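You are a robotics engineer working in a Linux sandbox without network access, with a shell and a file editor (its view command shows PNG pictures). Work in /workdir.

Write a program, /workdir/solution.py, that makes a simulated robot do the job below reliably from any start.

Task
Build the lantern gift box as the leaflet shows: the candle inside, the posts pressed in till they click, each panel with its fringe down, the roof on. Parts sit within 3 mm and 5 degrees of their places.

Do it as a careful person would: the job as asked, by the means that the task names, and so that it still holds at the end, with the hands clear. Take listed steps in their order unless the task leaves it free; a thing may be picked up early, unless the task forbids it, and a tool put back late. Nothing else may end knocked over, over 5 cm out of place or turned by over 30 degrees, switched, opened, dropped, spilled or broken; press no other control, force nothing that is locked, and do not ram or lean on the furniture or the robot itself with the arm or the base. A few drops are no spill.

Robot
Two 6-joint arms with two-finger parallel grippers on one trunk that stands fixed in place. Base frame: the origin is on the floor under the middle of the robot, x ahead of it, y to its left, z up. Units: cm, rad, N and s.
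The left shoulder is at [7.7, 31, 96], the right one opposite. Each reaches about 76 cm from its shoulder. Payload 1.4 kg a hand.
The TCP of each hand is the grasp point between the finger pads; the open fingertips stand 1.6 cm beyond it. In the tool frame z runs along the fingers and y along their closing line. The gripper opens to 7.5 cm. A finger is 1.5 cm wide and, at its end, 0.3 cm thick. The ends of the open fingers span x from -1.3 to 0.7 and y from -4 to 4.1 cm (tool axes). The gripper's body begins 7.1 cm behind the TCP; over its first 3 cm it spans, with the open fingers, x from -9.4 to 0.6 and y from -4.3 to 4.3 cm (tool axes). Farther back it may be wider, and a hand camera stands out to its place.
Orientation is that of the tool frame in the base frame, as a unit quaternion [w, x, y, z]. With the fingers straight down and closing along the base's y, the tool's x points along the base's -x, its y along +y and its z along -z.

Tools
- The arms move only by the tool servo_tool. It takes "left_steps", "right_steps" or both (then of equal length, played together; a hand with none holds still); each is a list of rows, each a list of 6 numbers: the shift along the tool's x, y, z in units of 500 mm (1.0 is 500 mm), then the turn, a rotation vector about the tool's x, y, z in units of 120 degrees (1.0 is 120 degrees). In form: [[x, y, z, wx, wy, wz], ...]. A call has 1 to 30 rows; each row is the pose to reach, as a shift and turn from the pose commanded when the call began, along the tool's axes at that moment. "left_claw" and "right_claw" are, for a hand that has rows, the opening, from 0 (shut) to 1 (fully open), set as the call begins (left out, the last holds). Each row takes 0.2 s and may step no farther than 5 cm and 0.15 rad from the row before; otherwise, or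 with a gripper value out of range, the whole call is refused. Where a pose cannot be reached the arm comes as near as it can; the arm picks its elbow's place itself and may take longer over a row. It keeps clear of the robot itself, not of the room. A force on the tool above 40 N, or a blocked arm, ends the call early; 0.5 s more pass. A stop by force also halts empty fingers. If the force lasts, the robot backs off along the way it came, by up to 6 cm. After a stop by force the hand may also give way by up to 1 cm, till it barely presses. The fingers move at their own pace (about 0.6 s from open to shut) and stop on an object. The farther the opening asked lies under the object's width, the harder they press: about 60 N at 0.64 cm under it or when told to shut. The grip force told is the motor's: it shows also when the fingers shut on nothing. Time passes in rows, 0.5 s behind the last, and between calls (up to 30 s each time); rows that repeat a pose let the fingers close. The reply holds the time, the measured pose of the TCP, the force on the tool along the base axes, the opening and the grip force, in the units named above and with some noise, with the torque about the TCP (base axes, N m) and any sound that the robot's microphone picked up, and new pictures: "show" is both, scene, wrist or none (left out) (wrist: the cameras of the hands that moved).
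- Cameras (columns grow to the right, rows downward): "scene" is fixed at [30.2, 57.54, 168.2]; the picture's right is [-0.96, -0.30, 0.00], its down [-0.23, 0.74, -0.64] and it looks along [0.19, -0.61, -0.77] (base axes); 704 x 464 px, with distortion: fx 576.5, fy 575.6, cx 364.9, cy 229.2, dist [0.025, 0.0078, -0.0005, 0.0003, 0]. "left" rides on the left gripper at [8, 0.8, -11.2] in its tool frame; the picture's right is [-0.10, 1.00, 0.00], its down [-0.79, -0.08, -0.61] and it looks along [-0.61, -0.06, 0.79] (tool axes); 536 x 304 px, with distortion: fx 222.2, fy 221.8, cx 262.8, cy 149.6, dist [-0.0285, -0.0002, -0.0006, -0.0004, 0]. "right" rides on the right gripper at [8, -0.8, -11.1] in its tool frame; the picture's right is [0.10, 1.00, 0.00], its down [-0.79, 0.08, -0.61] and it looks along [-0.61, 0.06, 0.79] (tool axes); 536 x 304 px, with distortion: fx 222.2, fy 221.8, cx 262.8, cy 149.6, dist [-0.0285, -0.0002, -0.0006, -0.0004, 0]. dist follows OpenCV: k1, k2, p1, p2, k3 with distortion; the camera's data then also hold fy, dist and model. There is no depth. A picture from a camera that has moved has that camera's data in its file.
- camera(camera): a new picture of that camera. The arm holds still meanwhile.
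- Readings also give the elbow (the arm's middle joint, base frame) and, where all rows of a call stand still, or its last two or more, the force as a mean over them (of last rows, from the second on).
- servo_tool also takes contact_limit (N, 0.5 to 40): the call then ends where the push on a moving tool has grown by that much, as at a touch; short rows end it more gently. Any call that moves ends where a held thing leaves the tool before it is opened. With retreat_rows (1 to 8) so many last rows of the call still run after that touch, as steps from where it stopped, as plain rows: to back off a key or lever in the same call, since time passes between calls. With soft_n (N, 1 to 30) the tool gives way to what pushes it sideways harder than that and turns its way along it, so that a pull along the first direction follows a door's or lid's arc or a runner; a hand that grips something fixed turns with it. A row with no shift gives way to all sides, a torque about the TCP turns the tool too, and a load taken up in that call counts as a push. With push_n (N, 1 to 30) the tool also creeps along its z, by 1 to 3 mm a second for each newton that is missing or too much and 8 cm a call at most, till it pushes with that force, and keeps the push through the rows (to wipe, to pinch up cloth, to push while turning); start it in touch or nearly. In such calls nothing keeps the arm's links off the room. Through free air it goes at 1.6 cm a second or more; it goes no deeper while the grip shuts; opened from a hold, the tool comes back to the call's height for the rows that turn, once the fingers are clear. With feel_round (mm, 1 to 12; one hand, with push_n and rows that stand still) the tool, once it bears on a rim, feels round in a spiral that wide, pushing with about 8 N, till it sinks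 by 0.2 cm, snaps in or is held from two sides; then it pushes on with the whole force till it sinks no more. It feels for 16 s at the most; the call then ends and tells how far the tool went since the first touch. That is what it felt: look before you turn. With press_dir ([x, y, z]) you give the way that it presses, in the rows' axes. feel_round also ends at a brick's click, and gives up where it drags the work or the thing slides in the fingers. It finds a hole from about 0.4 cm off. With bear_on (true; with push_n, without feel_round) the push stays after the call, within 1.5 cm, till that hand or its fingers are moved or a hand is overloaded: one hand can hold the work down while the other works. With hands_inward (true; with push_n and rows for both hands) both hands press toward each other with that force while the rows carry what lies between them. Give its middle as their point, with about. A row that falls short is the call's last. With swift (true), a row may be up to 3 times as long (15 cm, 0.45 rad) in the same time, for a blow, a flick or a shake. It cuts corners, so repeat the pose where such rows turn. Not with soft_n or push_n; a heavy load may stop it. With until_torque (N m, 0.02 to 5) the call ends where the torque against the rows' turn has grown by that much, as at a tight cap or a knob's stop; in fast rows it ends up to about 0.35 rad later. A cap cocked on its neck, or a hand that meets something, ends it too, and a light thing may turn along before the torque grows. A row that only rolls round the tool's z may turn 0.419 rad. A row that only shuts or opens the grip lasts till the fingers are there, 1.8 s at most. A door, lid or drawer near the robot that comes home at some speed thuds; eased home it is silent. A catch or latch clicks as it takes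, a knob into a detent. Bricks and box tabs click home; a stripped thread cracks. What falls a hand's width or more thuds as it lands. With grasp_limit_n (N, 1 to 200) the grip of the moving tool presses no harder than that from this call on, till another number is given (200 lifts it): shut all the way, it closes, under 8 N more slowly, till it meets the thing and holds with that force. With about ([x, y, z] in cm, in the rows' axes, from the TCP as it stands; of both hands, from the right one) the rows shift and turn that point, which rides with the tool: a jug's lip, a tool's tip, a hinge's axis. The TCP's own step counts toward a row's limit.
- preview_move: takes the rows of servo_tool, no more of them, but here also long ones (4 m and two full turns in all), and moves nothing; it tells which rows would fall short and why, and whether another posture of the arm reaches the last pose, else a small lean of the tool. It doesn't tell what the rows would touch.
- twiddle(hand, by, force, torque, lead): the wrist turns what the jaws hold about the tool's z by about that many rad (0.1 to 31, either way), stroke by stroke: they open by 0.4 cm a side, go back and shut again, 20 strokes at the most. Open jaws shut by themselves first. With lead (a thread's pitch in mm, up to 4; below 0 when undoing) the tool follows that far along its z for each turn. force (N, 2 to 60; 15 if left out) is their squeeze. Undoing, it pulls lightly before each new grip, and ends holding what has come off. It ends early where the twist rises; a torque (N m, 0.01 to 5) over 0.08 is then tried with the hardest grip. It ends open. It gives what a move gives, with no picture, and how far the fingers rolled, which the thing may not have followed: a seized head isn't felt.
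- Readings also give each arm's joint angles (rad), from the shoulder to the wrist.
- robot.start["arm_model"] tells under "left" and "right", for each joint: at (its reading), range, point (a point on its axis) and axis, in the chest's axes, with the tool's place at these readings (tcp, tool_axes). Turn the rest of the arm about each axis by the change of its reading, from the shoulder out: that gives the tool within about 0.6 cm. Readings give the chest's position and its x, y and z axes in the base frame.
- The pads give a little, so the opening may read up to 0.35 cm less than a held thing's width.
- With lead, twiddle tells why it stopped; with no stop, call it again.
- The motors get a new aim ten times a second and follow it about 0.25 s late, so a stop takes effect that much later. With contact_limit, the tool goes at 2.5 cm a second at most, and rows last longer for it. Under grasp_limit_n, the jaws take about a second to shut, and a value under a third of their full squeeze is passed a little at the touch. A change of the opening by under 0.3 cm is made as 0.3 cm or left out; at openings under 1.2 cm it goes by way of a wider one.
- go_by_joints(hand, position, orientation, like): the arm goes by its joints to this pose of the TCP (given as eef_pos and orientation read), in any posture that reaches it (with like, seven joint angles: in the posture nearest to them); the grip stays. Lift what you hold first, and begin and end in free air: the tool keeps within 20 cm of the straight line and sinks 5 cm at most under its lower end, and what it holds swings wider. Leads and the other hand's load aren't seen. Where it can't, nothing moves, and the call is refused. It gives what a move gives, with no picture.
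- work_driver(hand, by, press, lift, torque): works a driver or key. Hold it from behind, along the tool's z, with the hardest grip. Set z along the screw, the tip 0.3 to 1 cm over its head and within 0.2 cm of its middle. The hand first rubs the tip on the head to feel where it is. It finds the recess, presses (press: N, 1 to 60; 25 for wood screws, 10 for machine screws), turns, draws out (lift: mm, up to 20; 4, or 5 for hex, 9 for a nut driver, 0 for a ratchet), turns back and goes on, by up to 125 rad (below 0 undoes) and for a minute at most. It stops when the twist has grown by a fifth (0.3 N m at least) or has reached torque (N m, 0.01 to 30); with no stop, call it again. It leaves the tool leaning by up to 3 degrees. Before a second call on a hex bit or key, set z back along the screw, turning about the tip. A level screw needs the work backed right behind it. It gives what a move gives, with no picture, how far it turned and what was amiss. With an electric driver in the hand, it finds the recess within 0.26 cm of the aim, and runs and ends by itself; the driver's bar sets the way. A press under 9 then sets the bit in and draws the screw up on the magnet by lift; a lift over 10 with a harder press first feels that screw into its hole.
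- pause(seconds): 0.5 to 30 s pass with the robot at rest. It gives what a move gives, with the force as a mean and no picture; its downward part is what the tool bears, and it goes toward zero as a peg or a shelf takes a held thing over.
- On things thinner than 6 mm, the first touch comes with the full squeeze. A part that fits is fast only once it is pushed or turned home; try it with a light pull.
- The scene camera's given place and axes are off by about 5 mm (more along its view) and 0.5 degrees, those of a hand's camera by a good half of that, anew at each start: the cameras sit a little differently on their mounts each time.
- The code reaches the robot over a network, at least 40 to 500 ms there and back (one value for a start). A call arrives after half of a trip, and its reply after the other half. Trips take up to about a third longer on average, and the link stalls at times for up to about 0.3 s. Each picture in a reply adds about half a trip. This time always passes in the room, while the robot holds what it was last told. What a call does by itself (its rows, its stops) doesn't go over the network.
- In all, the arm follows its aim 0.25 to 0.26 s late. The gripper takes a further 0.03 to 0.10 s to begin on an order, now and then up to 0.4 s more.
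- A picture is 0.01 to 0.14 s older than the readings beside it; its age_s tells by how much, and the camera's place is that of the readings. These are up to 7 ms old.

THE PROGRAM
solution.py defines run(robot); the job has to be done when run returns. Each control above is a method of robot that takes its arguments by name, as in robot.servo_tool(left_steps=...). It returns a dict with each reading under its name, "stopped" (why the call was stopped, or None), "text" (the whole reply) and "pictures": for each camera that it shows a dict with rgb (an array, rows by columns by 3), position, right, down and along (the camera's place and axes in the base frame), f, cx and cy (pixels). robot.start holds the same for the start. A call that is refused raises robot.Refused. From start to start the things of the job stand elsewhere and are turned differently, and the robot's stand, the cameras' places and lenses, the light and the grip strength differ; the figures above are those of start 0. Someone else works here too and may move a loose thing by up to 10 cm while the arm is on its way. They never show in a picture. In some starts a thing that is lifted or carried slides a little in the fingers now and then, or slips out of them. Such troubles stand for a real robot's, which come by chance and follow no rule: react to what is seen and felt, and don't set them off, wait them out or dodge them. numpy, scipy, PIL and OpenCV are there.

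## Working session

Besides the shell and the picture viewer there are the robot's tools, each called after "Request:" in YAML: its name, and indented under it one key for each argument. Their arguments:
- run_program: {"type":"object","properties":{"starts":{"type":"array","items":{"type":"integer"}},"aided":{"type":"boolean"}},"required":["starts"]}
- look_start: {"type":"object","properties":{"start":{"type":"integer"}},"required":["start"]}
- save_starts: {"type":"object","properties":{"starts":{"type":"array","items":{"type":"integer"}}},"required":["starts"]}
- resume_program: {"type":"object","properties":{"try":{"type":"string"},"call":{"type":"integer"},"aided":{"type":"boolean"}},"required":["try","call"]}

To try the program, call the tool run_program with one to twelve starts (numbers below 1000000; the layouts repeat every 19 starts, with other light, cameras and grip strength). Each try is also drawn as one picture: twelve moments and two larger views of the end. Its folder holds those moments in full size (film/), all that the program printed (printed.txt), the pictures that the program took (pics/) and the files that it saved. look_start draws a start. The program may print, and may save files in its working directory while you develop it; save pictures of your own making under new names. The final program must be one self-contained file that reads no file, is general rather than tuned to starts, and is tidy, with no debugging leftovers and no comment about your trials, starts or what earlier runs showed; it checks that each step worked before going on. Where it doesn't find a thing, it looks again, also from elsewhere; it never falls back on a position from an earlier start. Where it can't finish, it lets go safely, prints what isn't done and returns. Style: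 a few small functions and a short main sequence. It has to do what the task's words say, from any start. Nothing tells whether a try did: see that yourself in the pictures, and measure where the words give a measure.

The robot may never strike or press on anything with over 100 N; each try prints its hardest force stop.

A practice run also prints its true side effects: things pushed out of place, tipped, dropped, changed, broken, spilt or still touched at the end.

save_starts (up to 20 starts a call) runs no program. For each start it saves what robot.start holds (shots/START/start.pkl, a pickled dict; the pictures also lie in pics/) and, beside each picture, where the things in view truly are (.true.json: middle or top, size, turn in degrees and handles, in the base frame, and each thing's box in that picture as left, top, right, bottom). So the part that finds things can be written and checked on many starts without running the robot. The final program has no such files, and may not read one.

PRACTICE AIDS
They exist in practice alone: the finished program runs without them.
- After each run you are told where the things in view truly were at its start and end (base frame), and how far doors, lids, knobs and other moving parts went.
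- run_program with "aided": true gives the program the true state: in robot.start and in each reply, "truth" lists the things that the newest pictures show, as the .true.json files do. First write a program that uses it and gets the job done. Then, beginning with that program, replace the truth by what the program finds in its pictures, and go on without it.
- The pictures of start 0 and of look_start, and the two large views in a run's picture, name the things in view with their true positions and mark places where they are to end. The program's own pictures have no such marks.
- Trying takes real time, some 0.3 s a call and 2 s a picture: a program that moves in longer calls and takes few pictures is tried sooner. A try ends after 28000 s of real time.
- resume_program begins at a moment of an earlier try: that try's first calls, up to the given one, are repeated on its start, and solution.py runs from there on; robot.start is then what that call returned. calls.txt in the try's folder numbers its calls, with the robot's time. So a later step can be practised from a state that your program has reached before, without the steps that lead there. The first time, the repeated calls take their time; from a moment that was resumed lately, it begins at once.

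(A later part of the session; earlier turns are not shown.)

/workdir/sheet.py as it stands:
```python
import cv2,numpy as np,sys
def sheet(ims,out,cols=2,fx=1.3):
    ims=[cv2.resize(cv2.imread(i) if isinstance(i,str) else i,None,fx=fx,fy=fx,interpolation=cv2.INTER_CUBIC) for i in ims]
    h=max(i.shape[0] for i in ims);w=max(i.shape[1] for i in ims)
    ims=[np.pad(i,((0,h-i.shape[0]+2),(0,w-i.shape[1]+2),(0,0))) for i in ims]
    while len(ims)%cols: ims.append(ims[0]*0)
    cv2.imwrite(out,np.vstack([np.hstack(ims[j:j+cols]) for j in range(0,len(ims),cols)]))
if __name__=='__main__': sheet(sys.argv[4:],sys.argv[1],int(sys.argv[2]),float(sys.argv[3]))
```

```bash
cd /workdir && cat src/1_geometry.py src/2_filter.py src/3_vision.py
```

```text
"""Builds the lantern gift box: candle, four posts, four panels, roof.

The base is first brought to where both arms reach it well. Every part is then carried upright, as it
stands on the table or in its holder, so that the panels keep their fringes down. A "source" is a thing
that supplies parts: the stand, the rack, the candle or the roof.

One Kalman filter holds the places of all things and the errors of both arms and all cameras.
It is fed with the edges of known shapes in the pictures. Units: cm, rad, N.
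"""
from collections import namedtuple
from contextlib import suppress
from copy import deepcopy
from functools import lru_cache
from itertools import product

import cv2
import numpy as np
from numpy.linalg import inv, norm
from scipy.spatial import ConvexHull
from scipy.spatial.transform import Rotation

X, Y, Z = np.eye(3)
QUARTER = np.pi / 2
TABLE, TABLE_EDGE = 74.0, 25.0


class Trouble(Exception):
    """A step did not work."""


# ---------------------------------------------------------------- frames

def pose(shift=(0, 0, 0), turn=(0, 0, 0)):
    T = np.eye(4)
    T[:3, :3] = cv2.Rodrigues(np.array(turn, float))[0]
    T[:3, 3] = shift
    return T


def twist(T):
    return np.r_[T[:3, 3], Rotation.from_matrix(T[:3, :3]).as_rotvec()]


def moved(T, points):
    return points @ T[:3, :3].T + T[:3, 3]


def adjoint(T):
    R = T[:3, :3]
    return np.block([[R, np.cross(T[:3, 3], R.T).T], [0 * R, R]])


def yaw(T):
    return np.arctan2(T[1, 0], T[0, 0])


def raised(T, height):
    return pose(height * Z) @ T


def turns(count, whole=2 * np.pi):
    return [pose(turn=whole * k / count * Z) for k in range(count)]


def grid(xs, ys):
    return np.array([(x, y, 0) for x in xs for y in ys])


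# ---------------------------------------------------------------- shapes

BLUE, RED, MAROON, DARK, WOOD, GOLD, CREAM, BROWN, WAX, IVORY, HAND = range(11)
TINT = np.array([[.50, .62, .76], [.62, .11, .15], [.26, .04, .07], [.09, .06, .07], [.66, .56, .42],
                 [.62, .48, .17], [.53, .45, .33], [.31, .20, .12], [.68, .67, .62], [.72, .66, .53], [0, 0, 0]])
LATITUDE = np.array([.08, .6, .6, .5, .14, .4, .2, .2, .1, .2, 1])
CORNERS = np.array([(1, 1), (-1, 1), (-1, -1), (1, -1)])


class Solid:
    """The convex body between two rings of corners, with points along its edges."""

    def __init__(self, lower, upper, top, side=None):
        self.corners = np.vstack([lower, upper])
        self.planes = np.unique(ConvexHull(self.corners).equations.round(6), axis=0)
        self.colours = np.where(self.planes[:, 2] > .5, top, top if side is None else side)
        starts = np.vstack([lower, upper, lower])
        spans = np.vstack([np.roll(lower, 1, 0), np.roll(upper, 1, 0), upper]) - starts
        self.outline = np.array([[*(start + span * (i + 1) / (n + 1)), *span / norm(span)]
                                 for start, span in zip(starts, spans)
                                 for n in [int(norm(span) / .33) + (.25 < norm(span) < .33) * 2] for i in range(n)])


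def distance(points, solids):
    """How far the nearest of the points is from the solids."""
    return min(np.c_[points @ solid.planes[:, :3].T + solid.planes[:, 3], points - solid.corners.max(0),
                     solid.corners.min(0) - points].max(1).min(initial=9) for solid in solids)


def ring(wide, deep, z, at=(0, 0)):
    return np.c_[CORNERS * (wide, deep) / 2 + at, [z] * 4]


def circle(radius, z):
    angles = np.arange(16) * np.pi / 8
    return np.c_[radius * np.cos(angles), radius * np.sin(angles), [z] * 16]


def box(wide, deep, low, high, *colours, at=(0, 0)):
    return Solid(ring(wide, deep, low, at), ring(wide, deep, high, at), *colours)


def taper(low_width, low, high_width, high, colour):
    return Solid(ring(low_width, low_width, low), ring(high_width, high_width, high), colour)


def turned(colour, *profile):
    """A round body with these pairs of radius and height."""
    return [Solid(circle(*lower), circle(*upper), colour) for lower, upper in zip(profile, profile[1:])]


DECK, FLOOR, SOCKET, POST, TENON, PANEL, RIM = 2.4, 1.6, 4.6, 10.0, 1.4, 9.7, .8
WALLS = [((4.1, 12.56), (s * 4.23, 0)) for s in (1, -1)] + [((12.56, 4.1), (0, s * 4.23)) for s in (1, -1)]
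SLOPES = [((7, .96), (5, 1.5)), ((5, 1.5), (3, 2.45)), ((3, 2.45), (1.3, 3.95))]
SHAPES = {
    'base': [box(13.58, 13.58, .32, .98, DARK), box(4.4, 4.4, .98, FLOOR, GOLD),
             *[box(*size, .98, DECK, RED, MAROON, at=at) for size, at in WALLS],
             *[box(1.22, 1.22, 2.3, DECK + .005, DARK, at=at) for at in CORNERS * SOCKET]],
    'stand': [box(10, 10, 0, 2.2, WOOD)],
    'rack': [box(10, 13.9, 0, 2.4, BROWN)],
    'candle': turned(WAX, (1.66, 0), (2.05, .4), (2.05, 3.7)) + turned(GOLD, (.3, 3.4), (.5, 4.3), (.1, 5.6)),
    'post': [box(1.8, 1.8, 0, POST - .15, DARK), box(1.07, 1.07, .15 - TENON, 0, WOOD)],
    'panel': [box(8.1, .3, 0, PANEL, IVORY, CREAM)],
    'roof': [box(12.4, 12.4, 0, RIM, DARK), box(14, 14, RIM, .96, RED),
             *[taper(2 * a, low, 2 * b, high, RED) for (a, low), (b, high) in SLOPES],
             *[Solid(*[ring(.22, .22, z + .07, corner * (a - .1)) for a, z in slope], GOLD)
               for corner, slope in product(CORNERS, SLOPES)],
             *turned(GOLD, (.9, 4.2), (.6, 4.95), (1.05, 5), (1.05, 6.5), (.4, 7))],
}
PERIOD = {'base': QUARTER, 'stand': QUARTER, 'rack': np.pi, 'candle': .3, 'post': QUARTER, 'panel': np.pi, 'roof': QUARTER}

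# How a part is handled: the height, headings and lean of its grip; its symmetry; the fingers' opening, closed width and
# force; how much it may shift in them; the height to come from; the aim needed; how deep it sinks into its seat, from
# what depth on it has entered; and the forces that press it home.
Way = namedtuple('Way', 'grip headings lean symmetry opening width squeeze give approach tolerance sinks entered presses')
WAYS = {
    'base': Way(FLOOR, 4, .17, 4, 6, 4.1, 200, 1, 2.4, .4, 0, 0, ()),
    'candle': Way(3.1, 12, .17, 12, 6.5, 4, 25, 1, 5, .25, DECK - FLOOR, .3, ()),
    'post': Way(4.8, 4, .26, 4, 3.8, 1.72, 200, 1, 7.7, .25, TENON, .3, (12, 20, 28, 36)),
    'panel': Way(PANEL - 1.5, 2, .17, 2, 2, .21, 200, .3, 4, .2, POST, .8, ()),
    'roof': Way(5.8, 12, .17, 4, 4.5, 2.05, 200, 1, 4, .2, RIM, .3, ()),
}


# ---------------------------------------------------------------- the filter and what it tracks

class Filter:
    """The errors of all frames, with their covariance."""

    def __init__(self):
        self.x, self.P = np.zeros(0), np.zeros((0, 0))

    def add(self, spread):
        first = len(self.x)
        self.x, self.P = np.pad(self.x, (0, len(spread))), np.pad(self.P, (0, len(spread)))
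        self.P[first:, first:] = np.diag(np.square(spread))
        return slice(first, len(self.x))

    def fade(self, slot, keep, spread):
        self.x[slot] *= keep
        self.P[slot] *= keep
        self.P[:, slot] *= keep
        self.P[slot, slot] += (1 - keep ** 2) * np.diag(np.square(spread))


class Thing:
    """A frame that stands in the room or rides on another one."""

    def __init__(self, state, kind, parent=None, local=None, spread=(0,) * 6):
        self.state, self.kind, self.parent, self.local = state, kind, parent, local
        self.slot = state.add(spread)
        self.solids = SHAPES.get(kind, [])
        self.outline = np.vstack([np.zeros((0, 6))] + [solid.outline for solid in self.solids])
        self.foot = np.array([corner for solid in self.solids[:1] for corner in solid.corners[:len(solid.corners) // 2]])
        self.match = self.seen = None
        self.parts, self.bad_grasps, self.drawn = [self], [], 0 * Z
        self.holes = [(parent, local)] if parent else []
        self.lost = local is None

    def pose(self):
        error = self.state.x[self.slot]
        T = self.local @ pose(error[:3], error[3:])
        return self.parent.pose() @ T if self.parent else T

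    def jacobian(self):
        J = self.parent.jacobian() if self.parent else np.zeros((6, len(self.state.x)))
        J[:, self.slot] = adjoint(self.pose())
        return J

    def put(self, parent, local, spread):
        self.parent, self.local, self.lost = parent, local, False
        self.state.fade(self.slot, 0, spread)

    def lose(self):
        self.put(None, self.pose(), free(0, 0))
        self.lost = True

    def loosen(self, spread, about=None):
        """Admits that the thing may have moved, along its own axes or those of the given frame."""
        A = np.eye(6) if about is None else adjoint(inv(self.pose()) @ about)
        self.state.P[self.slot, self.slot] += A * np.square(spread) @ A.T

    def root(self):
        return self.parent.root() if isinstance(self.parent, Thing) else self


def flat(shift, turn):
    """The spread of something that stays on its support."""
    return (shift, shift, 0, 0, 0, turn)


def free(shift, turn):
    return (shift,) * 3 + (turn,) * 3


# ---------------------------------------------------------------- seeing

class View:
    """One picture, white-balanced on the table, and what hides things in it."""

    def __init__(self, picture, camera, blinds):
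        self.camera, self.blinds = camera, blinds
        self.focal = np.array([picture['f'], picture.get('fy', picture['f'])])
        self.centre = np.array([picture['cx'], picture['cy']])
        self.lens = np.array(picture.get('dist', np.zeros(5)), float)
        image = picture['rgb'].astype(np.float32) / 255
        r, g, b = cv2.split(cv2.blur(image, (5, 5)))
        table = (b > 1.15 * r) & (b < 2.2 * r) & (g > r) & (b > g) & (b > .25)
        if table.mean() > .02:
            image *= TINT[BLUE] / np.median(image[table], 0)
        self.tones, self.linear, self.soft = tones(image), image ** 2.2, cv2.GaussianBlur(image, (0, 0), 1.2)
        self.image = image  #D
        self.size = np.array(image.shape[1::-1])

    def project(self, points):
        local = moved(inv(self.camera.pose()), points)
        x = local[..., :2] / np.maximum(local[..., 2:], .1)
        r2 = np.minimum((x * x).sum(-1, keepdims=True), 4)
        k1, k2, p1, p2 = self.lens[:4]
        x = x * (1 + k1 * r2 + k2 * r2 * r2 + 2 * (p1 * x[..., 1:] + p2 * x[..., :1])) + r2 * [p2, p1]
        return x * self.focal + self.centre

    def rays(self, pixels):
        x = cv2.undistortPoints(((pixels - self.centre) / self.focal).reshape(-1, 1, 2), np.eye(3), self.lens)
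        rays = np.c_[x[:, 0], np.ones(len(x))] @ self.camera.pose()[:3, :3].T
        return rays / norm(rays, axis=1, keepdims=True)

    def shows(self, pixels):
        return ((pixels > 4) & (pixels < self.size - 5)).all(-1)

    def likeness(self, pixels, colours):
        """From 0 to 1: how like these colours the picture is at these pixels."""
        ratio = np.log((sample(self.soft, pixels) + .06) / (TINT[colours] + .06))
        hue = np.square(np.diff(ratio)).sum(-1) / LATITUDE[colours] ** 2
        return np.exp(-(hue + (ratio.mean(-1) / .6) ** 2) / 2)

    def bare(self, things):
        """The share of these things at which the picture shows the bare table."""
        pixels = self.project(np.vstack([moved(thing.pose(), .75 * solid.outline[:, :3] + .25 * solid.corners.mean(0))
                                         for thing in things for solid in thing.solids]))
        pixels = pixels[self.shows(pixels)]
        return (self.likeness(pixels, BLUE) > .4).mean() if len(pixels) else 0


def tones(colours):
    """Colours on a scale on which shade counts for less than hue."""
    logs = np.log(colours + .3)
    return logs - .4 * logs.mean(-1, keepdims=True)


def sample(image, pixels):
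    grid = pixels.reshape(len(pixels), -1, 2).astype(np.float32)
    colours = cv2.remap(image, grid, None, cv2.INTER_LINEAR, borderMode=cv2.BORDER_REPLICATE)
    return colours.reshape(pixels.shape[:-1] + image.shape[2:])


def cast(eye, rays, bodies):
    """Distance and colour of what each ray meets first."""
    depth, colour = np.full(len(rays), 1e3), np.full(len(rays), BLUE)
    for solids, T in bodies:
        origin, local = moved(inv(T), eye), rays @ T[:3, :3]
        for solid in solids:
            middle = solid.corners.mean(0)
            beside = norm(middle - origin) ** 2 - (local @ (middle - origin)) ** 2
            near = np.flatnonzero(beside < np.square(solid.corners - middle).sum(1).max())
            slope = solid.planes[:, :3] @ local[near].T + 1e-12
            reach = -(solid.planes @ np.r_[origin, 1])[:, None] / slope
            entries = np.where(slope < 0, reach, -1e3)
            entry, leave = entries.max(0), np.where(slope > 0, reach, 1e3).min(0)
            hit = (entry > 0) & (entry < leave) & (entry < depth[near])
            depth[near[hit]], colour[near[hit]] = entry[hit], solid.colours[entries.argmax(0)[hit]]
    return depth, colour


class Edges:
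    """The points of a thing's outline that should show a change of colour in a view."""

    def __init__(self, view, thing, bodies):
        self.view, self.thing = view, thing
        T, eye = thing.pose(), view.camera.pose()[:3, 3]
        points = moved(T, thing.outline[:, :3])
        pixels = view.project(points)
        along = view.project(points + .01 * thing.outline[:, 3:] @ T[:3, :3].T) - pixels
        normal = along[:, ::-1] * (1, -1) / (norm(along, axis=1, keepdims=True) + 1e-12)
        index = np.flatnonzero(view.shows(pixels))
        sides, self.sure = np.zeros((0, 4), int), np.zeros(0, bool)
        if len(index):
            rays = view.rays(pixels[index, None] + normal[index, None] * np.c_[[-1.8, -.15, .15, 1.8]])
            depth, sides = (a.reshape(-1, 4) for a in cast(eye, rays, bodies))
            flip = depth[:, 2] < depth[:, 1]
            sides[flip], normal[index[flip]] = sides[flip, ::-1], -normal[index[flip]]
            inner, front, behind, outer = sides.T
            good = ((inner == front) & (behind == outer) & (front != behind) & (front != HAND)
                    & ((behind != HAND) | (front == IVORY)) & (depth[:, 1:3].min(1) > norm(points[index] - eye, axis=1) - .4))
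            ground = eye + rays[::4] * (eye[2] - TABLE) / np.maximum(-rays[::4, 2:], 1e-3)
            self.sure = ((behind != BLUE) | ((ground[:, 0] < 76) & (abs(ground[:, 1]) < 62)))[good]
            index, sides = index[good], sides[good]
        step = tones(TINT[sides[:, 2]]) - tones(TINT[sides[:, 1]])
        self.index, self.normal, self.colour = index, normal[index], sides[:, 1]
        self.step = step / norm(step, axis=1, keepdims=True)

    def locate(self):
        """The points' pixels, and how these move with the errors in the filter."""
        points = moved(self.thing.pose(), self.thing.outline[self.index, :3])
        pixels, *nudged = self.view.project(points + np.vstack([0 * X, X, Y, Z])[:, None] * 1e-3)
        slope = np.stack([(other - pixels) * 1e3 for other in nudged], 2)
        by_twist = np.concatenate([slope, np.cross(points[:, None], slope)], 2)
        return pixels, by_twist @ (self.thing.jacobian() - self.view.camera.jacobian())

    def measure(self, pixels, reach):
        """How far off the nearest fitting edge in the picture lies, and how clear it is."""
        def profile(image, offsets):
            line = pixels[:, None] + self.normal[:, None] * offsets[..., None]
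            return sum(sample(image, line + k * self.normal[:, None, ::-1] * (1, -1)) for k in (-1, 0, 1)) / 3

        offsets = np.arange(-reach - 1.5, reach + 1.6, .5)
        colours = profile(self.view.tones, offsets)
        change = colours[:, 4:] - colours[:, :-4]
        rise = np.maximum((change * self.step[:, None]).sum(2), 0) ** 2 / (norm(change, axis=2) + 1e-6)
        like = self.view.likeness(pixels[:, None] + self.normal[:, None] * offsets[:, None], self.colour[:, None])
        rise = np.maximum(rise, .25 * (like[:, :-4] - like[:, 4:]))
        peaks = rise[:, 1:-1] * (rise[:, 1:-1] >= rise[:, :-2]) * (rise[:, 1:-1] > rise[:, 2:])
        best = (np.sqrt(peaks) * np.exp(-(offsets[3:-3] / reach) ** 2)).argmax(1)
        off, clear = offsets[3:-3][best], np.clip((peaks[np.arange(len(best)), best] - .035) / .09, 0, 1)
        offsets = np.arange(-3.5, 3.6, .5)
        around = offsets - np.c_[[-.5, 0, .5]]
        for _ in range(2):
            change = around * np.exp(-around ** 2 / 1.3) @ profile(self.view.linear, off[:, None] + offsets)
            left, middle, right = (change * change[:, 1:2]).sum(2).T
            off = off + np.clip((right - left) / 4 / np.maximum(2 * middle - left - right, 1e-9), -.6, .6)
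        return off, clear


def best_guess(state, edges):
    """Tries many errors that the filter allows and returns the one that lays the edges best."""
    pixels, J = (np.concatenate(parts) for parts in zip(*[e.locate() for e in edges]))
    normal, step = np.vstack([e.normal for e in edges]), np.vstack([e.step for e in edges])
    some = np.linspace(0, len(pixels) - 1, 160).astype(int)
    pixels, J, normal, step = pixels[some], J[some], normal[some], step[some]
    across = np.einsum('ni,nik->nk', normal, J)
    variance, modes = np.linalg.eigh(across @ state.P @ across.T)
    wide = variance > len(some)
    if not wide.any():
        return 0
    basis = state.P @ across.T @ modes[:, wide] / np.sqrt(variance[wide])
    size = np.sqrt(variance[wide] / len(some))
    random, soft = np.random.default_rng(0), tones(edges[0].view.soft)
    tries = random.normal(size=(int(min(3000, 100 * size.prod())), len(size))) * 1.4
    for _ in range(3):
        at = pixels + (J @ basis @ tries.T).transpose(2, 0, 1)
        rise = ((sample(soft, at + 1.5 * normal) - sample(soft, at - 1.5 * normal)) * step).sum(2)
        best = tries[np.argsort(.002 * np.square(tries).sum(1) - rise.clip(-.1, .15).mean(1))[:10]]
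        tries = np.vstack([best, best.repeat(25, 0) + random.normal(size=(250, len(size))) * 1.5 / size])
    return basis @ best[0]


def fit(view, group, things):
    """Moves the filter so that the group's edges lie on the picture's. Returns which of their points do."""
    state = group[0].state
    start = state.x.copy()

    def visible():
        bodies = view.blinds + [(thing.solids, thing.pose()) for thing in things]
        return [e for e in (Edges(view, thing, bodies) for thing in group) if len(e.index)]

    edges = visible()
    if sum(len(e.index) for e in edges) < 15:
        return []
    state.x += best_guess(state, edges)
    for reach in (4, 3, 2, 2):
        edges = visible() or edges if reach > 2 else edges
        weight, pull, hits = np.zeros_like(state.P), 0, []
        for e in edges:
            pixels, J = e.locate()
            off, clear = e.measure(pixels, reach)
            J = np.einsum('ni,nik->nk', e.normal, J)
            weighted = J.T * clear / (1 + (off / (.25 * reach)) ** 2)
            weight, pull = weight + weighted @ J, pull + weighted @ off
            hits.append(((abs(off) < 1) & (clear > .3))[e.sure])
        after = np.linalg.solve(np.eye(len(start)) + state.P @ weight, state.P)
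        state.x = start + after @ (pull + weight @ (state.x - start))
    state.P = (after + after.T) / 2
    for e, hit in zip(edges, hits):
        e.thing.match = hit.mean() if len(hit) >= 10 else None
    hits = np.concatenate(hits)
    return hits


def agreement(view, bodies, T, shifts):
    """How well the picture's colours agree with these bodies standing on the table at T, for each shift."""
    corners = np.vstack([moved(local, solid.corners) for solids, local in bodies for solid in solids])
    cloud = np.random.default_rng(0).uniform(corners.min(0) - (2, 2, 0), corners.max(0) + (2, 2, 0), (400, 3))
    eye = view.camera.pose()[:3, 3]
    rays = moved(T, cloud) - eye
    rays /= norm(rays, axis=1, keepdims=True)
    depth, colours = cast(eye, rays, [(solids, T @ local) for solids, local in bodies])
    depth = np.minimum(depth, (eye[2] - TABLE) / np.maximum(-rays[:, 2], .01))
    pixels = view.project(eye + rays * depth[:, None] + shifts[:, None])
    like = np.where(view.shows(pixels), view.likeness(pixels, colours), .2)
    weights = (colours != BLUE) / np.sqrt(np.bincount(colours)[colours])
    return like @ weights / (weights.sum() + 1e-9) * (.5 + like[:, colours == BLUE].mean(1) / 2)


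def search(view, bodies, cells, period, taken):
    """The poses on the table, away from the taken places, at which these bodies look most like the picture."""
    def best(places, angles, steps):
        shifts, found = grid(steps, steps), []
        for place in places:
            poses = [pose(place) @ turn for turn in turns(angles, period)]
            vacant = (norm((place + shifts)[:, None] - np.reshape(taken, (-1, 3)), axis=2) > 7).all(1)
            scores = np.array([agreement(view, bodies, T, shifts) for T in poses]) * vacant
            k, shift = np.unravel_index(scores.argmax(), scores.shape)
            found.append((scores.max(), pose(shifts[shift]) @ poses[k]))
        return sorted(found, key=lambda hit: -hit[0])

    coarse = best(cells[view.shows(view.project(cells))], 2, np.arange(-6, 6, 1.5))
    return best([T[:3, 3] for _, T in coarse[:4]], int(period / .2), np.arange(-2.1, 2.2, .7))
```

```bash
cd /workdir && cat src/4_arm.py src/6_plan.py; cat e.py; cat dbg.py
```

```text
# ---------------------------------------------------------------- arms

LINKS = [(0, 0, 0), (2, 0, 0), (0, 0, 26.4), (-6, 0, 24.5), (0, 0, 7.4), (0, 0, 0)]
AXES = np.array([Z, Y, Y, Y, -X, Z])
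TCP, HAND_MIDDLE, HAND_EYE = pose((4.4, 0, 16.63)), (-4.4, 0, -12), (8, 0, -11.2)
LOWEST, HIGHEST = np.array([-2.4, -1.4, .4, -1.53, -1.53, -2.05]), np.array([2.4, 2.05, 3.05, 1.53, 1.53, 2.05])
STIFFNESS = np.array([80, 80, 80, 10, 10, 10]) * 100
WOBBLE = free(.1, .003)
RUN_UP = np.array([.02, -.02, -.02, .04, -.03, .03])
ROW_UNITS = np.repeat([50, 2 * np.pi / 3], 3)


def frames(q):
    """The frames of the six joints and of the tool, from the arm's foot."""
    chain = [np.eye(4)]
    for link, axis, angle in zip(LINKS, AXES, q):
        chain.append(chain[-1] @ pose(link, axis * angle))
    return np.array(chain[1:] + [chain[-1] @ TCP])


def angles(T):
    """The joint angles that put the tool at T, from the arm's foot."""
    wrist = (T @ inv(TCP))[:3, 3]
    swing = np.arctan2(wrist[1], wrist[0])
    R = pose(turn=-swing * Z)[:3, :3] @ T[:3, :3]
    side, pitch = np.arcsin(R[1, 2].clip(-1, 1)), np.arctan2(R[0, 2], -R[2, 2])
    out = norm(wrist[:2]) - LINKS[1][0] - LINKS[4][2] * np.sin(pitch)
    up = wrist[2] + LINKS[4][2] * np.cos(pitch)
    upper, fore = norm(LINKS[2]), norm(LINKS[3])
    bend = np.arccos(np.clip((out ** 2 + up ** 2 - upper ** 2 - fore ** 2) / (2 * upper * fore), -1, 1))
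    shoulder = np.arctan2(out, up) - np.arctan2(fore * np.sin(bend), upper + fore * np.cos(bend))
    elbow = bend + np.arctan2(-LINKS[3][0], LINKS[3][2])
    return np.array([swing, shoulder, elbow, np.pi - pitch - shoulder - elbow, side, np.arctan2(R[1, 0], R[1, 1])])


def levers(q, point):
    """How a point of the tool frame moves with each joint."""
    chain = frames(q)
    axes = np.einsum('nij,nj->ni', chain[:6, :3, :3], AXES)
    return np.cross(axes, moved(chain[6], np.array(point)) - chain[:6, :3, 3])


def leeway(q):
    """How far the joints are from their ends, or the hand's camera from the trunk."""
    ahead, _, up = moved(frames(q)[6], np.array(HAND_EYE))
    return min((q - LOWEST).min(), (HIGHEST - q).min(), max(ahead - 13.5, up + 9) / 25)


def pressing(q, point, force):
    """The aim at which the springy joints press a point of the tool frame down with this force."""
    return q - force * levers(q, point)[:, 2] / STIFFNESS


def between(a, b, step):
    """Motor angles from a to b, so close that the tool goes at most a step from one to the next."""
    change = twist(inv(frames(a)[6]) @ frames(b)[6])
    if norm(change[:3]) < step and norm(change[3:]) < .035 * step + .01 and abs(b - a).max() < .2:
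        return [b]
    return between(a, (a + b) / 2, step) + between((a + b) / 2, b, step)


def pointing(heading, lean):
    """The tool with its fingers down, leaning so that they point toward the heading."""
    return pose(turn=heading * Z) @ pose(turn=(np.pi - lean) * Y)


def camera_pose(picture):
    T = pose(picture['position'])
    T[:3, :3] = Rotation.from_matrix(np.c_[picture['right'], picture['down'], picture['along']]).as_matrix()
    return T


@lru_cache
def hand_solids(opening, margin):
    """Fingers, knuckles, wrist and body in the tool frame."""
    def finger(side, z, far, thick):
        middle = ((.7 + far) / 2, side * (opening + thick) / 2)
        return ring(.7 - far + 2 * margin, thick + 2 * margin, z, middle)

    fingers = [Solid(finger(side, -7.1, -7, 2.2), finger(side, 1.6 + margin, -.75, .3), HAND) for side in (1, -1)]
    return fingers + [box(5.4, opening + 4.4, -7.1, -4.5, HAND, at=(-6.7, 0)), box(8, 8, -26, -10, HAND, at=(-4.4, 0)),
                      box(10 + 2 * margin, max(10, opening + 5), -10, margin - 7.1, HAND, at=(-4.4, 0))]


class Arm:
    """An arm whose true pose follows from its motor angles and the errors in the filter."""

    def __init__(self, robot, state, side):
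        self.robot, self.state, self.side = robot, state, side
        self.foot = pose(np.add(robot.start['chest position'], (6, 30 if side == 'left' else -30, 0)))
        self.slot = state.add((.03,) * 3 + (.06,) * 3 + (3e-4,) * 6 + free(1, .01) + WOBBLE)
        self.q = np.zeros(6)
        self.read(robot.start)
        self.command, self.lag, self.load, self.move, self.snapped = self.q, np.zeros(6), None, None, False
        mount = inv(self.foot @ frames(self.q)[6]) @ camera_pose(robot.start['pictures'][side])
        self.camera = Thing(state, 'camera', self, mount, free(.25, .005))

    def read(self, reply):
        w, *vector = reply[self.side + '_orientation']
        q = angles(inv(self.foot) @ pose(reply[self.side + '_eef_pos'], Rotation.from_quat([*vector, w]).as_rotvec()))
        self.state.fade(slice(self.slot.stop - 6, self.slot.stop), np.exp(-norm(q - self.q) / .7), WOBBLE)
        self.q, self.opening, self.reply = q, reply[self.side + '_width'], reply

    def errors(self, q):
        """What the joints, the foot and the tool are off by near these motor angles."""
        offset, flex, foot, tool = self.state.x[self.slot].reshape(4, 6)
        return offset + flex * levers(q, HAND_MIDDLE)[:, 2], self.foot @ pose(foot[:3], foot[3:]), pose(tool[:3], tool[3:])

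    def pose(self, q=None):
        q = self.q if q is None else q
        joints, foot, tool = self.errors(q)
        return foot @ frames(q + joints)[6] @ tool

    def plumb(self):
        """The tool's frame, turned about the fingers' closing line till it stands upright."""
        T = self.pose()
        return T @ pose(turn=np.arctan(T[2, 0] / T[2, 2]) * Y)

    def solve(self, T):
        joints, foot, tool = self.errors(angles(inv(self.foot) @ T))
        return angles(inv(foot) @ T @ inv(tool)) - joints

    def jacobian(self):
        offset, flex, foot, tool = np.arange(self.slot.start, self.slot.stop).reshape(4, 6)
        joints, base, _ = self.errors(self.q)
        J = np.zeros((6, len(self.state.x)))
        J[:, offset] = np.transpose([adjoint(T)[:, 3:] @ axis for T, axis in zip(base @ frames(self.q + joints), AXES)])
        J[:, flex] = J[:, offset] * levers(self.q, HAND_MIDDLE)[:, 2]
        J[:, foot], J[:, tool] = adjoint(base), adjoint(self.pose())
        return J

    def call(self, rows, **options):
        """Sends rows to the robot. Returns why it stopped early, if it did."""
        reply = self.robot.servo_tool(**{self.side + '_steps': rows}, **options)
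        self.read(reply)
        self.snapped |= 'snap' in reply.get('heard', '')
        stopped = reply['stopped'] or ('out of reach' if 'reach' in reply['text'] else None)
        if stopped:
            self.command = self.q if 'measured' in stopped else self.q + self.lag
        if self.load and self.opening < .4 * WAYS[self.load.kind].width and not options.get(self.side + '_claw'):
            raise Trouble(f'the {self.load.kind} slipped out')
        return stopped

    def follow(self, path, step=3.5, **options):
        """Moves through these motor angles. Returns why it stopped early, if it did."""
        commands = [self.command]
        for q in path:
            commands += between(commands[-1], np.clip(q + self.lag, LOWEST, HIGHEST), step)
        for first in range(1, len(commands), 30):
            part, back = commands[first:first + 30], inv(frames(self.command)[6])
            self.command = part[-1]
            stopped = self.call([(twist(back @ frames(q)[6]) / ROW_UNITS).tolist() for q in part], **options)
            if stopped:
                return stopped
        return None

    def aim(self):
        return self.pose(self.command - self.lag)

    def line(self, T, step=1.5, **options):
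        """Moves the tool straight to T."""
        start = self.aim()
        change = twist(inv(start) @ T)
        count = int(norm(change[:3]) / 1.2) + 1
        path = [self.solve(start @ pose(*(change * (i + 1) / count).reshape(2, 3))) for i in range(count)]
        return self.follow(path, step, **options)

    def held(self):
        """The load's pose in the tool frame."""
        return inv(self.pose()) @ self.load.pose() if self.load else np.eye(4)

    def miss(self, T):
        """How far the foot of the load, or the empty grip, is from where it would be with the tool at T."""
        points = moved(self.held(), self.load.foot) if self.load else np.array([4 * Y, -4 * Y])
        return norm((moved(T, points) - moved(self.pose(), points)) * (1, 1, .4), axis=1).max()

    def arrive(self, q):
        """Comes to rest with every joint arriving from the same side, so that friction always acts alike."""
        stopped = 'out of reach' if leeway(q) < 0 else self.follow([q + RUN_UP * share for share in (1, 1, .6, .3, .1, 0, 0)])
        if stopped:
            raise Trouble(stopped)

    def settle(self, T, within):
        """Comes to rest at T, learning how far the motors trail their command."""
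        q = self.solve(T)
        for gain in (1, .7, .5):
            self.arrive(q)
            self.lag = np.clip(self.lag + gain * np.clip(q - self.q, -.02, .02), -.06, .06)
            if self.miss(T) < within:
                break

    def grip(self, opening, force=200):
        self.call([[0] * 6], **{self.side + '_claw': opening / 7.5}, grasp_limit_n=force)

    def press(self, force):
        self.follow([pressing(self.q, self.held()[:3, 3], share * force) for share in (.5, 1, 1, 1, .5, 0)])

    def feel(self):
        """Feels round for the hole under the load. Failing that, it lifts off and learns anew where it aims."""
        stopped = self.call([[0] * 6] * 3, push_n=10, feel_round=12, press_dir=(-self.pose()[2, :3]).tolist())
        if not stopped:
            self.command = self.q + self.lag
            self.line(raised(self.pose(), 4))
            self.arrive(self.command - self.lag)
            self.command = self.q + self.lag


# ---------------------------------------------------------------- choosing how to take and where to put

ORDER = ('candle', 'stand', 'rack', 'roof')
SEATS = {'candle': [pose(FLOOR * Z)], 'roof': [pose((DECK + POST - RIM) * Z)],
         'stand': [pose((x, y, DECK)) for x, y in CORNERS * SOCKET], 'rack': [turn @ pose((0, SOCKET, DECK)) for turn in turns(4)]}
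EASY = .5
Plan = namedtuple('Plan', 'cost arm part grasp seat action', defaults=[None] * 5)


def grasps(kind):
    """Tool poses in the part's frame, with their lean."""
    way = WAYS[kind]
    for turn, lean in product(turns(way.headings), np.radians(range(5, 62, 5))):
        if kind == 'base':
            for side in (4.25, -4.25):
                yield lean, turn @ pose((0, side, way.grip)) @ pointing(0, lean) @ pose((-.5 * np.sin(lean), 0, -1.6))
        else:
            yield lean, turn @ pose(way.grip * Z) @ pointing(0, lean)


def strain(arm, T, rise):
    """How awkward it is to work between this pose and so much above it."""
    postures = [arm.solve(T), arm.solve(raised(T, rise))]
    spare = min(map(leeway, postures))
    if spare < .03:
        return np.inf
    return 2 * max(0, .15 - spare) + max(0, .95 - min(q[2] for q in postures)) + .05 * abs(postures[0][5])


def plan(bench, parts, seats, rise, force=0):
    """The easiest way to take one of the parts to one of the seats, which are poses in the room."""
    way, options, best = WAYS[parts[0].kind], [], Plan(np.inf)
    for arm, (lean, grasp) in product(bench.arms, grasps(parts[0].kind)):
        takes = [strain(arm, part.pose() @ grasp, way.approach) + .15 * sum(norm(grasp - bad) < .3 for bad in part.bad_grasps)
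                 for part in parts]
        for seat in seats if min(takes) < np.inf else ():
            cost = abs(lean - way.lean) + strain(arm, seat @ grasp, rise)
            options += [Plan(cost + extra, arm, part, grasp, seat) for part, extra in zip(parts, takes)]
    for option in sorted(options, key=lambda option: option.cost):
        if option.cost >= best.cost:
            break
        if leeway(pressing(option.arm.solve(option.seat @ option.grasp), inv(option.grasp)[:3, 3], force)) < .03:
            continue
        gap = min(bench.hand_room(T @ option.grasp, way.opening, [option.part]) for T in (option.part.pose(), option.seat))
        cost = option.cost + .3 * max(0, 1.2 - gap)
        if gap > .1 and cost < best.cost:
            best = option._replace(cost=cost)
    if not best.arm:
        raise Trouble(f'the {parts[0].kind} is out of reach')
    return best


def next_seat(bench, source):
    """The next free seat for a source's parts, in the base's frame. Posts go into the far sockets first."""
    taken = [part.local[:3, 3] for part in bench.contents(bench.base)]
    seats = [seat for seat in SEATS[source.kind] if all(norm(seat[:3, 3] - at) > 1 for at in taken)]
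    far = max(seats, key=lambda seat: norm((bench.base.pose() @ seat - bench.nearest(source).foot)[:2, 3]))
    return far if source is bench.stand else seats[0]


def next_move(bench, source, place=None):
    """The move that takes a source to a place, or else the next one that its parts need.

    A holder is dragged by its front part, which then stays in it till last, to push it back by.
    """
    stored, way = bench.contents(source), WAYS[source.parts[0].kind]
    strays = [part for part in source.parts if not part.parent]
    if len(stored) == 1 and not strays and norm(source.drawn) > 3.5:
        place = pose(source.drawn * (2 / norm(source.drawn) - 1)) @ source.pose()
    if place is not None and stored:
        move = plan(bench, stored[:1], [place @ stored[0].local], way.approach)
        return move._replace(cost=move.cost - .25, action=drag)
    if place is not None:
        move = plan(bench, [source], [place @ turn for turn in turns(way.symmetry)], 2.5)
        return move._replace(cost=move.cost - .6, action=carry)
    seats = [bench.base.pose() @ next_seat(bench, source) @ turn for turn in turns(way.symmetry)]
    parts = strays or stored[int(source.drawn.any()):] or stored
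    move = plan(bench, parts, seats, way.sinks + 1.5, max(way.presses, default=0))
    return move._replace(seat=inv(bench.base.pose()) @ move.seat, action=install)


def vacant_places(bench, thing, near):
    """Places on the table with room around them, the nearest first."""
    group, places = bench.group(thing), []
    spots = grid(np.arange(33, 43, 1.5), np.arange(-39, 40, 1.5)) + TABLE * Z
    rooms = np.array([bench.room(thing.outline[::3, :3] + spot, group) for spot in spots])
    for i in np.argsort(norm(spots[:, :2] - near, axis=1) + 6 * np.maximum(0, 3.5 - rooms)):
        if rooms[i] > 1 and all(norm(spots[i] - place[:3, 3]) > 5 for place in places):
            places.append(pose(spots[i]))
    return places


def detours(bench, source):
    """Where a source may be put to make the work easier, with what that counts. A panel only pulls across its slot."""
    T = source.pose()
    if source is bench.base:
        yield from ((0, place) for place in vacant_places(bench, source, (36, 0))[:7])
        return
    yield 0, None
    if source in source.parts:
        yield from ((.1, place) for place in vacant_places(bench, source, (36, bench.nearest(source).foot[1, 3] * .8))[:5])
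    elif len(bench.contents(source)) > 1 and all(part.parent for part in source.parts):
        directions = ([-T[:3, 1] * np.sign(T[0, 1])] if source is bench.rack
                      else [pose(turn=angle * Z)[:3, 0] for angle in np.radians([215, 145, 180, 260, 100])])
        for length, direction in product((4, 7, 10, 14), directions):
            sweep = np.vstack([moved(pose(share * length * direction) @ T, source.outline[::3, :3]) for share in (.5, 1.1)])
            if sweep[:, 0].min() > TABLE_EDGE and bench.room(sweep, bench.group(source)) > 1.5:
                yield .03 + .008 * length, pose(length * direction) @ T


def model_of(bench):
    return deepcopy(bench, {id(bench.robot): None})


def pretend(model, kind, place):
    """Makes a source's next move on a model. Returns its cost."""
    source = getattr(model, kind)
    move = next_move(model, source, place)
    change = move.seat @ inv(move.part.pose())
    if move.action is install:
        move.part.parent, move.part.local = model.base, move.seat
    else:
        source.local, source.drawn = change @ source.local, source.drawn + change[:3, 3]
    return move.cost


def rehearse(model, kind, place, limit):
    """Plays a source's moves through on a model. Returns the cost of the hardest one, and the model."""
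    worst = 0
    while worst < limit and (place is not None or model.left(getattr(model, kind))):
        worst, place = max(worst, pretend(model, kind, place)), None
    for later in ORDER if kind == 'base' else ():
        if worst < limit:
            cost, _, model = easiest(model, later, limit)
            worst = max(worst, cost)
    return worst, model


def easiest(bench, kind, limit=np.inf):
    """The first detour that makes the work easy, or else the best one: its cost, its place and the model after it."""
    best = None
    for extra, place in detours(bench, getattr(bench, kind)):
        with suppress(Trouble):
            cost, model = rehearse(model_of(bench), kind, place, limit - extra)
            if cost + extra < limit:
                best, limit = (cost + extra, place, model), cost + extra - .04
        if limit < EASY:
            break
    if not best:
        raise Trouble(f'the {kind} is out of reach')
    return best


def choose(bench, source):
    """The next move with a source, or else one that takes another thing out of its way."""
    with suppress(Trouble):
        return next_move(bench, source, easiest(bench, source.kind)[1])
    others = [thing for thing in bench.loose if thing is not source and bench.left(thing)]
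    for other in sorted(others, key=lambda thing: norm((thing.pose() - source.pose())[:3, 3])):
        for _, place in list(detours(bench, other))[1:]:
            with suppress(Trouble):
                model = model_of(bench)
                pretend(model, other.kind, place)
                easiest(model, source.kind)
                return next_move(bench, other, place)
    raise Trouble(f'the {source.kind} is out of reach')

RESUME = [('028_start161', 28)]
def thawed(robot):
    import pickle
    for folder, n in RESUME:
        if abs(pickle.load(open(f'/workdir/runs/{folder}/log.pkl', 'rb'))[0][n - 2][2]['clock'] - robot.start.get('clock', 0)) < 30: break
    global Bench
    Bench = _Bench
    return thaw(robot, folder, n)
def build(bench):
    for kind in ('base', *ORDER):
        if kind == 'base' or bench.left(getattr(bench, kind)): finish(bench, getattr(bench, kind))
_run0 = run
def run(robot):
    global Bench, _Bench
    _Bench, Bench = Bench, thawed
    _run0(robot)


# ================= development only
import pickle, time, traceback
np.set_printoptions(precision=2, suppress=True, linewidth=200)
OUT = open('out.txt', 'w'); CALLS = []
def say(*a): OUT.write(' '.join(f'{x:.2f}' if isinstance(x, float) else str(x) for x in a) + '\n'); OUT.flush()
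NAMES = dict(base='lantern base', stand='lantern post', rack='lantern panel', roof='lantern roof', candle='battery candle')
class Spy:
    def __init__(s, robot):
        s.r, s.start, s.Refused, s.truth = robot, robot.start, robot.Refused, {}; CALLS.append(('start', {}, robot.start)); s.note(robot.start)
    def note(s, r):
        T = r.get('truth') or []
        if isinstance(T, dict): T = T.get('things', [])
        for n in set(t['name'] for t in T): s.truth[n] = [t for t in T if t['name'] == n]
    def __getattr__(s, name):
        def call(**k):
            r = getattr(s.r, name)(**k); CALLS.append((name, k, r)); s.note(r)
            extra = {a: b for a, b in r.items() if not (a in ('stopped', 'text', 'clock', 'truth', 'pictures') or a.startswith(('left', 'right', 'chest')))}
            extra.pop('taken', 0); extra.pop('stops so far', 0)
            if r['stopped'] or extra: say('   !', len(CALLS) - 1, r['stopped'], extra)
            return r
        return call
def overlay(v, things, fx=1.5):
    im = cv2.resize(np.clip(v.image[..., ::-1] * 255, 0, 255).astype(np.uint8), None, fx=fx, fy=fx, interpolation=cv2.INTER_CUBIC)
    bodies = v.blinds + [(t.solids, t.pose()) for t in things]
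    for t in things:
        e = Edges(v, t, bodies)
        if not len(e.index): continue
        u, _ = e.locate(); off, cl = e.measure(u, 2)
        for a, ok in zip(u, (abs(off) < 1) & (cl > .3)): cv2.circle(im, tuple((((a + .5) * fx - .5) * 16).astype(int)), 11, (0, 255, 0) if ok else (255, 0, 255), -1, cv2.LINE_AA, 4)
    return im
SHOTS = []; SNAPS = {}
def nodes(b): return b.arms + [b.camera] + [a.camera for a in b.arms] + b.all
def freeze(b):
    N = nodes(b); ix = lambda t: None if t is None else N.index(t)
    return dict(x=b.state.x, P=b.state.P, busy=[ix(a) for a in b.busy], more=[(t.drawn, [(ix(h), l) for h, l in t.holes]) for t in N[2:]], moves=[a.move and (ix(a.move.part), a.move.grasp, a.move.seat, a.move.action.__name__) for a in b.arms], things=[(ix(t.parent), t.local, t.lost) for t in N[2:]], arms=[(a.q, a.command, a.lag, a.opening, ix(a.load)) for a in b.arms])
def restore(b, d):
    N = nodes(b); get = lambda i: None if i is None else N[i]
    b.state.x, b.state.P, b.busy = d['x'], d['P'], {get(i) for i in d['busy']}
    for t, (p, l, lost) in zip(N[2:], d['things']): t.parent, t.local, t.lost = get(p), l, lost
    for a, (q, c, l, o, i) in zip(b.arms, d['arms']): a.q, a.command, a.lag, a.opening, a.load = q, c, l, o, get(i)
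    for t, (drawn, holes) in zip(N[2:], d.get('more', [])): t.drawn, t.holes = drawn, [(get(h), l) for h, l in holes] or t.holes
    for a, m in zip(b.arms, d.get('moves', [])): a.move = m and Plan(0, a, get(m[0]), m[1], m[2], globals()[m[3]])
def thaw(robot, folder, n):
    C, _, S = pickle.load(open(f'/workdir/runs/{folder}/log.pkl', 'rb')); now = robot.start
    robot.start = C[0][2]; b = Bench(robot); robot.start = now; restore(b, pickle.loads(S[n]))
    return b
_look = Bench.look
def look(self, arm=None, *a, **k):
    v = _look(self, arm, *a, **k); n = len(CALLS) - 1
    cv2.imwrite(f'o{n:03d}.jpg', overlay(v, self.things()))
    SHOTS.append((n, v.camera.pose(), v.blinds and [(e.opening, e.pose()) for e in self.arms], [(t.kind, t.pose(), self.things().index(t.root()), isinstance(t.parent, Arm)) for t in self.things()]))
    SNAPS[n] = pickle.dumps(freeze(self))
    say('  look', n, arm.side[0] if arm else 's', ' '.join(t.kind[:2] + ('LOST' if t.lost else f'{t.seen:.2f}') for t in self.all if t.root() is t and (t.seen is not None or t.lost)),
        *[w for a in self.arms if a.load for w in ['held', twist(a.held() @ inv(a.load.local)) * [1, 1, 1, 57, 57, 57]]])
    return v
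Bench.look = look
_settle = Arm.settle
def settle(self, T, *a, **k):
    n = len(CALLS); s = _settle(self, T, *a, **k); say('  settle', len(CALLS) - 1, 'x%d' % (len(CALLS) - n), self.miss(T)); return s
Arm.settle = settle
def tell_plan(p): say('PLAN', len(CALLS) - 1, 't%d' % CALLS[-1][2].get('clock', 0), p.part.kind, p.arm.side, p.cost, 'lean %d' % round(np.degrees(np.arccos(-p.grasp[2, 2]))), p.action.__name__, p.part.pose()[:2, 3], p.seat[:2, 3])
def place_by_truth(b):
    for t in b.loose:
        L = b.robot.truth.get(NAMES[t.kind])
        if L: c = np.mean([a['centre'] for a in L], 0); t.put(None, pose([c[0], c[1], 74], Z * np.radians(L[0]['yaw'])), flat(.5, .03))
def tell(b, *kinds):
    for k in kinds:
        say('   true', k, [(t['centre'], t['yaw'], t['tilt']) for t in b.robot.truth.get(NAMES.get(k, 'lantern ' + k), [])])
_run = run
def run(robot):
    try: _run(Spy(robot))
    except Exception: say(traceback.format_exc()); raise
    finally:
        say('calls', len(CALLS), 'clock', CALLS[-1][2].get('clock'), 'cpu', time.process_time())
        pickle.dump((CALLS, SHOTS, SNAPS), open('log.pkl', 'wb'))
```

```bash
cd /workdir && cat crop.py; cat tr.py; cat rp.py; cat t11.py; awk '/^PLAN/{n++} n==4' runs/030_start178/out.txt | cut -c1-170 | head -60
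```

```text
# crop.py folder n1 n2 ... [box x0 y0 x1 y1] [fx f] : sheet of overlays, upright
import sys,cv2,glob,numpy as np
from sheet import sheet
a=sys.argv[1:];d=sorted(glob.glob('runs/*'+a[0]))[-1] if not a[0].startswith('/') else a[0];box=None;fx=1;cols=2
if 'box' in a: i=a.index('box');box=list(map(int,a[i+1:i+5]));del a[i:i+5]
if 'fx' in a: i=a.index('fx');fx=float(a[i+1]);del a[i:i+2]
if 'cols' in a: i=a.index('cols');cols=int(a[i+1]);del a[i:i+2]
ims=[]
for n in a[1:]:
    im=cv2.imread(f'{d}/o{int(n):03d}.jpg')
    if im.shape[0]==456: im=im[::-1,::-1]
    if box: im=im[box[1]:box[3],box[0]:box[2]]
    im=np.ascontiguousarray(im);cv2.putText(im,n,(3,14),0,.5,(0,255,255),1);ims.append(im)
sheet(ims,'v/a.png',cols,fx)
# tr.py run start first last : true pose of the held part in the base's frame beside the estimate
exec(open('rp.py').read())
C,S,_=load(int(sys.argv[1]),int(sys.argv[2]));a,b=map(int,sys.argv[3:5]);base=None
for n,cam,arms,T in S:
    tr=C[n][2].get('truth') or [];tr=tr.get('things',[]) if isinstance(tr,dict) else tr
    for t in tr:
        if t['name']=='lantern base': base=t
    if not a<=n<=b: continue
    held=[t for t in T if t[3]]
    if not held: continue
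    kind,P=held[0][:2];mid=moved(P,Z*dict(panel=4.85,post=4.3,candle=2.8,roof=3.5,base=1.2)[kind]);B=[t[1] for t in T if t[0]=='base'][0]
    c=min([t for t in tr if kind in t['name'] and 'rack' not in t['name'] and 'stand' not in t['name']],key=lambda t:norm(t['centre']-mid),default=None)
    if c: print(n,'est',mid-B[:3,3],'yaw %.1f tilt %.1f'%(np.degrees(yaw(P)-yaw(B))%90,np.degrees(np.arccos(P[2,2]))),'true',np.array(c['centre'])-base['centre']+(0,0,1.2),(c['yaw']-base['yaw'])%90,c['tilt'],'base',base['centre'][:2],base['yaw'],C[n-1][2]['stopped'] and C[n-1][2]['stopped'][:30])
import glob,pickle,sys
for f in sorted(glob.glob('/workdir/src/*.py')): exec(open(f).read())
np.set_printoptions(precision=2,suppress=True,linewidth=200)
from sheet import sheet
def rdir(n,st=None): return sorted(glob.glob(f'/workdir/runs/{n:03d}_start'+('*' if st is None else str(st))))[0]
def load(n,st=None): return pickle.load(open(rdir(n,st)+'/log.pkl','rb'))
def tool(r,s):
    w,*v=r[s+'_orientation'];return pose(r[s+'_eef_pos'],Rotation.from_quat([*v,w]).as_rotvec())
def lags(C,s):
    foot=pose((6,30 if s=='left' else -30,96));T=tool(C[0][2],s)
    for i,(n,k,r) in enumerate(C):
        if s+'_steps' in k:
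            T=T@pose(*(np.array(k[s+'_steps'][-1])*ROW_UNITS).reshape(2,3));q=angles(inv(foot)@tool(r,s));c=angles(inv(foot)@T)
            print(i,len(k[s+'_steps']),'q',(q*1000).round(),'lag',((c-q)*1000).round(),r[s+'_ft_force'])
exec(open('rp.py').read())
exec(open('dbg.py').read().split('SHOTS = []; SNAPS = {}')[1].split('_look = ')[0])
import time
C,S,N=load(27,146)
class R: start=C[0][2]
b=Bench(R); n=int(sys.argv[1]); restore(b,pickle.loads(N[n]))
for t in b.loose: print(t.kind,t.pose()[:2,3],round(np.degrees(yaw(t.pose()))))
for extra,place in detours(b,b.stand):
    model=deepcopy(b,{id(R):None}); source=model.stand; log=[]; p=place
    try:
        while p is not None or model.left(source):
            move,p=next_move(model,source,p),None; change=move.seat@inv(move.part.pose()); log.append(f'{move.action.__name__[0]}{move.cost:.2f}')
            if move.action is install: move.part.parent,move.part.local=model.base,move.seat
            else: source.local,source.drawn=change@source.local,source.drawn+change[:3,3]
    except Trouble as e: log.append('X')
    print(round(extra,2),place is not None and (place-b.stand.pose())[:2,3],log)
PLAN 89 t207 post left 0.21 lean 20 install [52.66 13.28] [-4.6 -4.6]
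  look 92 l st0.95 ra0.99
  settle 93 x1 0.13
  look 94 l st0.87 ra0.99
  look 96 l st0.96 ra0.94
  took post 1.71 [ 0.09  0.1  -0.02  0.01  0.23  0.19]
  look 99 l st0.91 ra0.99 held [ 0.  0.  0.  0. -0.  0.]
    trials [0.97]
  look 101 l ba0.95 ro0.92 po0.97 held [ 0.01 -0.   -0.01  0.01 -0.08 -0.02]
  settle 102 x1 0.05
    trials [0.96]
  look 103 l ba0.94 ro0.90 po0.96 held [ 0.02 -0.   -0.02  0.   -0.   -0.01]
  settle 104 x1 0.10
    trials [0.96]
  look 105 l ba0.94 ro0.94 po0.96 held [ 0.02 -0.   -0.03  0.    0.04  0.01]
  settle 107 x2 0.08
    trials [0.96]
  look 108 l ba0.93 ro0.90 po0.96 held [ 0.03 -0.   -0.04 -0.01  0.05  0.02]
  hover [-0.07 -0.    2.05  0.17  0.39  0.05] aim [0. 0.] drift [0. 0.]
  down [ 0.01 -0.01  0.81  0.09  0.13  0.12]
   ! 111 None {'heard': 'snap'}
  press 12 [ 0.05 -0.01  0.03  0.03  0.29  0.51] True
    trials [0.94]
  look 112 l ba0.92 ro0.95 po0.94 held [ 0.04 -0.01 -0.07  0.02  0.19 -0.12]
  end [-0.04  0.01  0.02 -0.07  0.47  0.66]
  look 115 l ba0.98 ro0.94
  left at [-0.01 -0.02  0.03 -0.1   0.14  0.07] 0.97
```

```bash
cd /workdir && grep -n "^PLAN\|TROUBLE" runs/030_start180/out.txt | cut -c1-150
```

```text
8:PLAN 16 t43 base left 0.16 lean 45 carry [63.97  4.24] [36.  0.]
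10:TROUBLE the base has moved
16:PLAN 33 t95 base left 0.62 lean 45 carry [69.06  8.99] [36.  0.]
26:PLAN 52 t139 candle right 0.33 lean 20 install [52.16 -5.03] [ 0. -0.]
51:PLAN 79 t199 post right 0.15 lean 15 install [ 49.86 -17.44] [4.6 4.6]
75:PLAN 103 t248 post right 0.14 lean 20 install [ 48.38 -22.83] [ 4.6 -4.6]
97:PLAN 124 t287 post right 0.14 lean 15 install [ 53.68 -24.3 ] [-4.6  4.6]
121:PLAN 147 t332 post right 0.24 lean 20 install [ 55.12 -19.01] [-4.6 -4.6]
146:PLAN 169 t375 panel left 0.19 lean 10 install [39.4  16.92] [0.  4.6]
252:PLAN 301 t635 panel left 0.17 lean 10 install [42.95 16.05] [-4.6  0. ]
324:PLAN 395 t818 panel left 0.22 lean 15 install [46.55 15.14] [ 0.  -4.6]
631:TROUBLE the panel does not go in
646:PLAN 790 t1575 panel right 0.31 lean 10 install [36.11 -4.56] [-0.  -4.6]
650:TROUBLE the panel has moved
667:TROUBLE the panel is nowhere to be seen
684:TROUBLE the panel is nowhere to be seen
```

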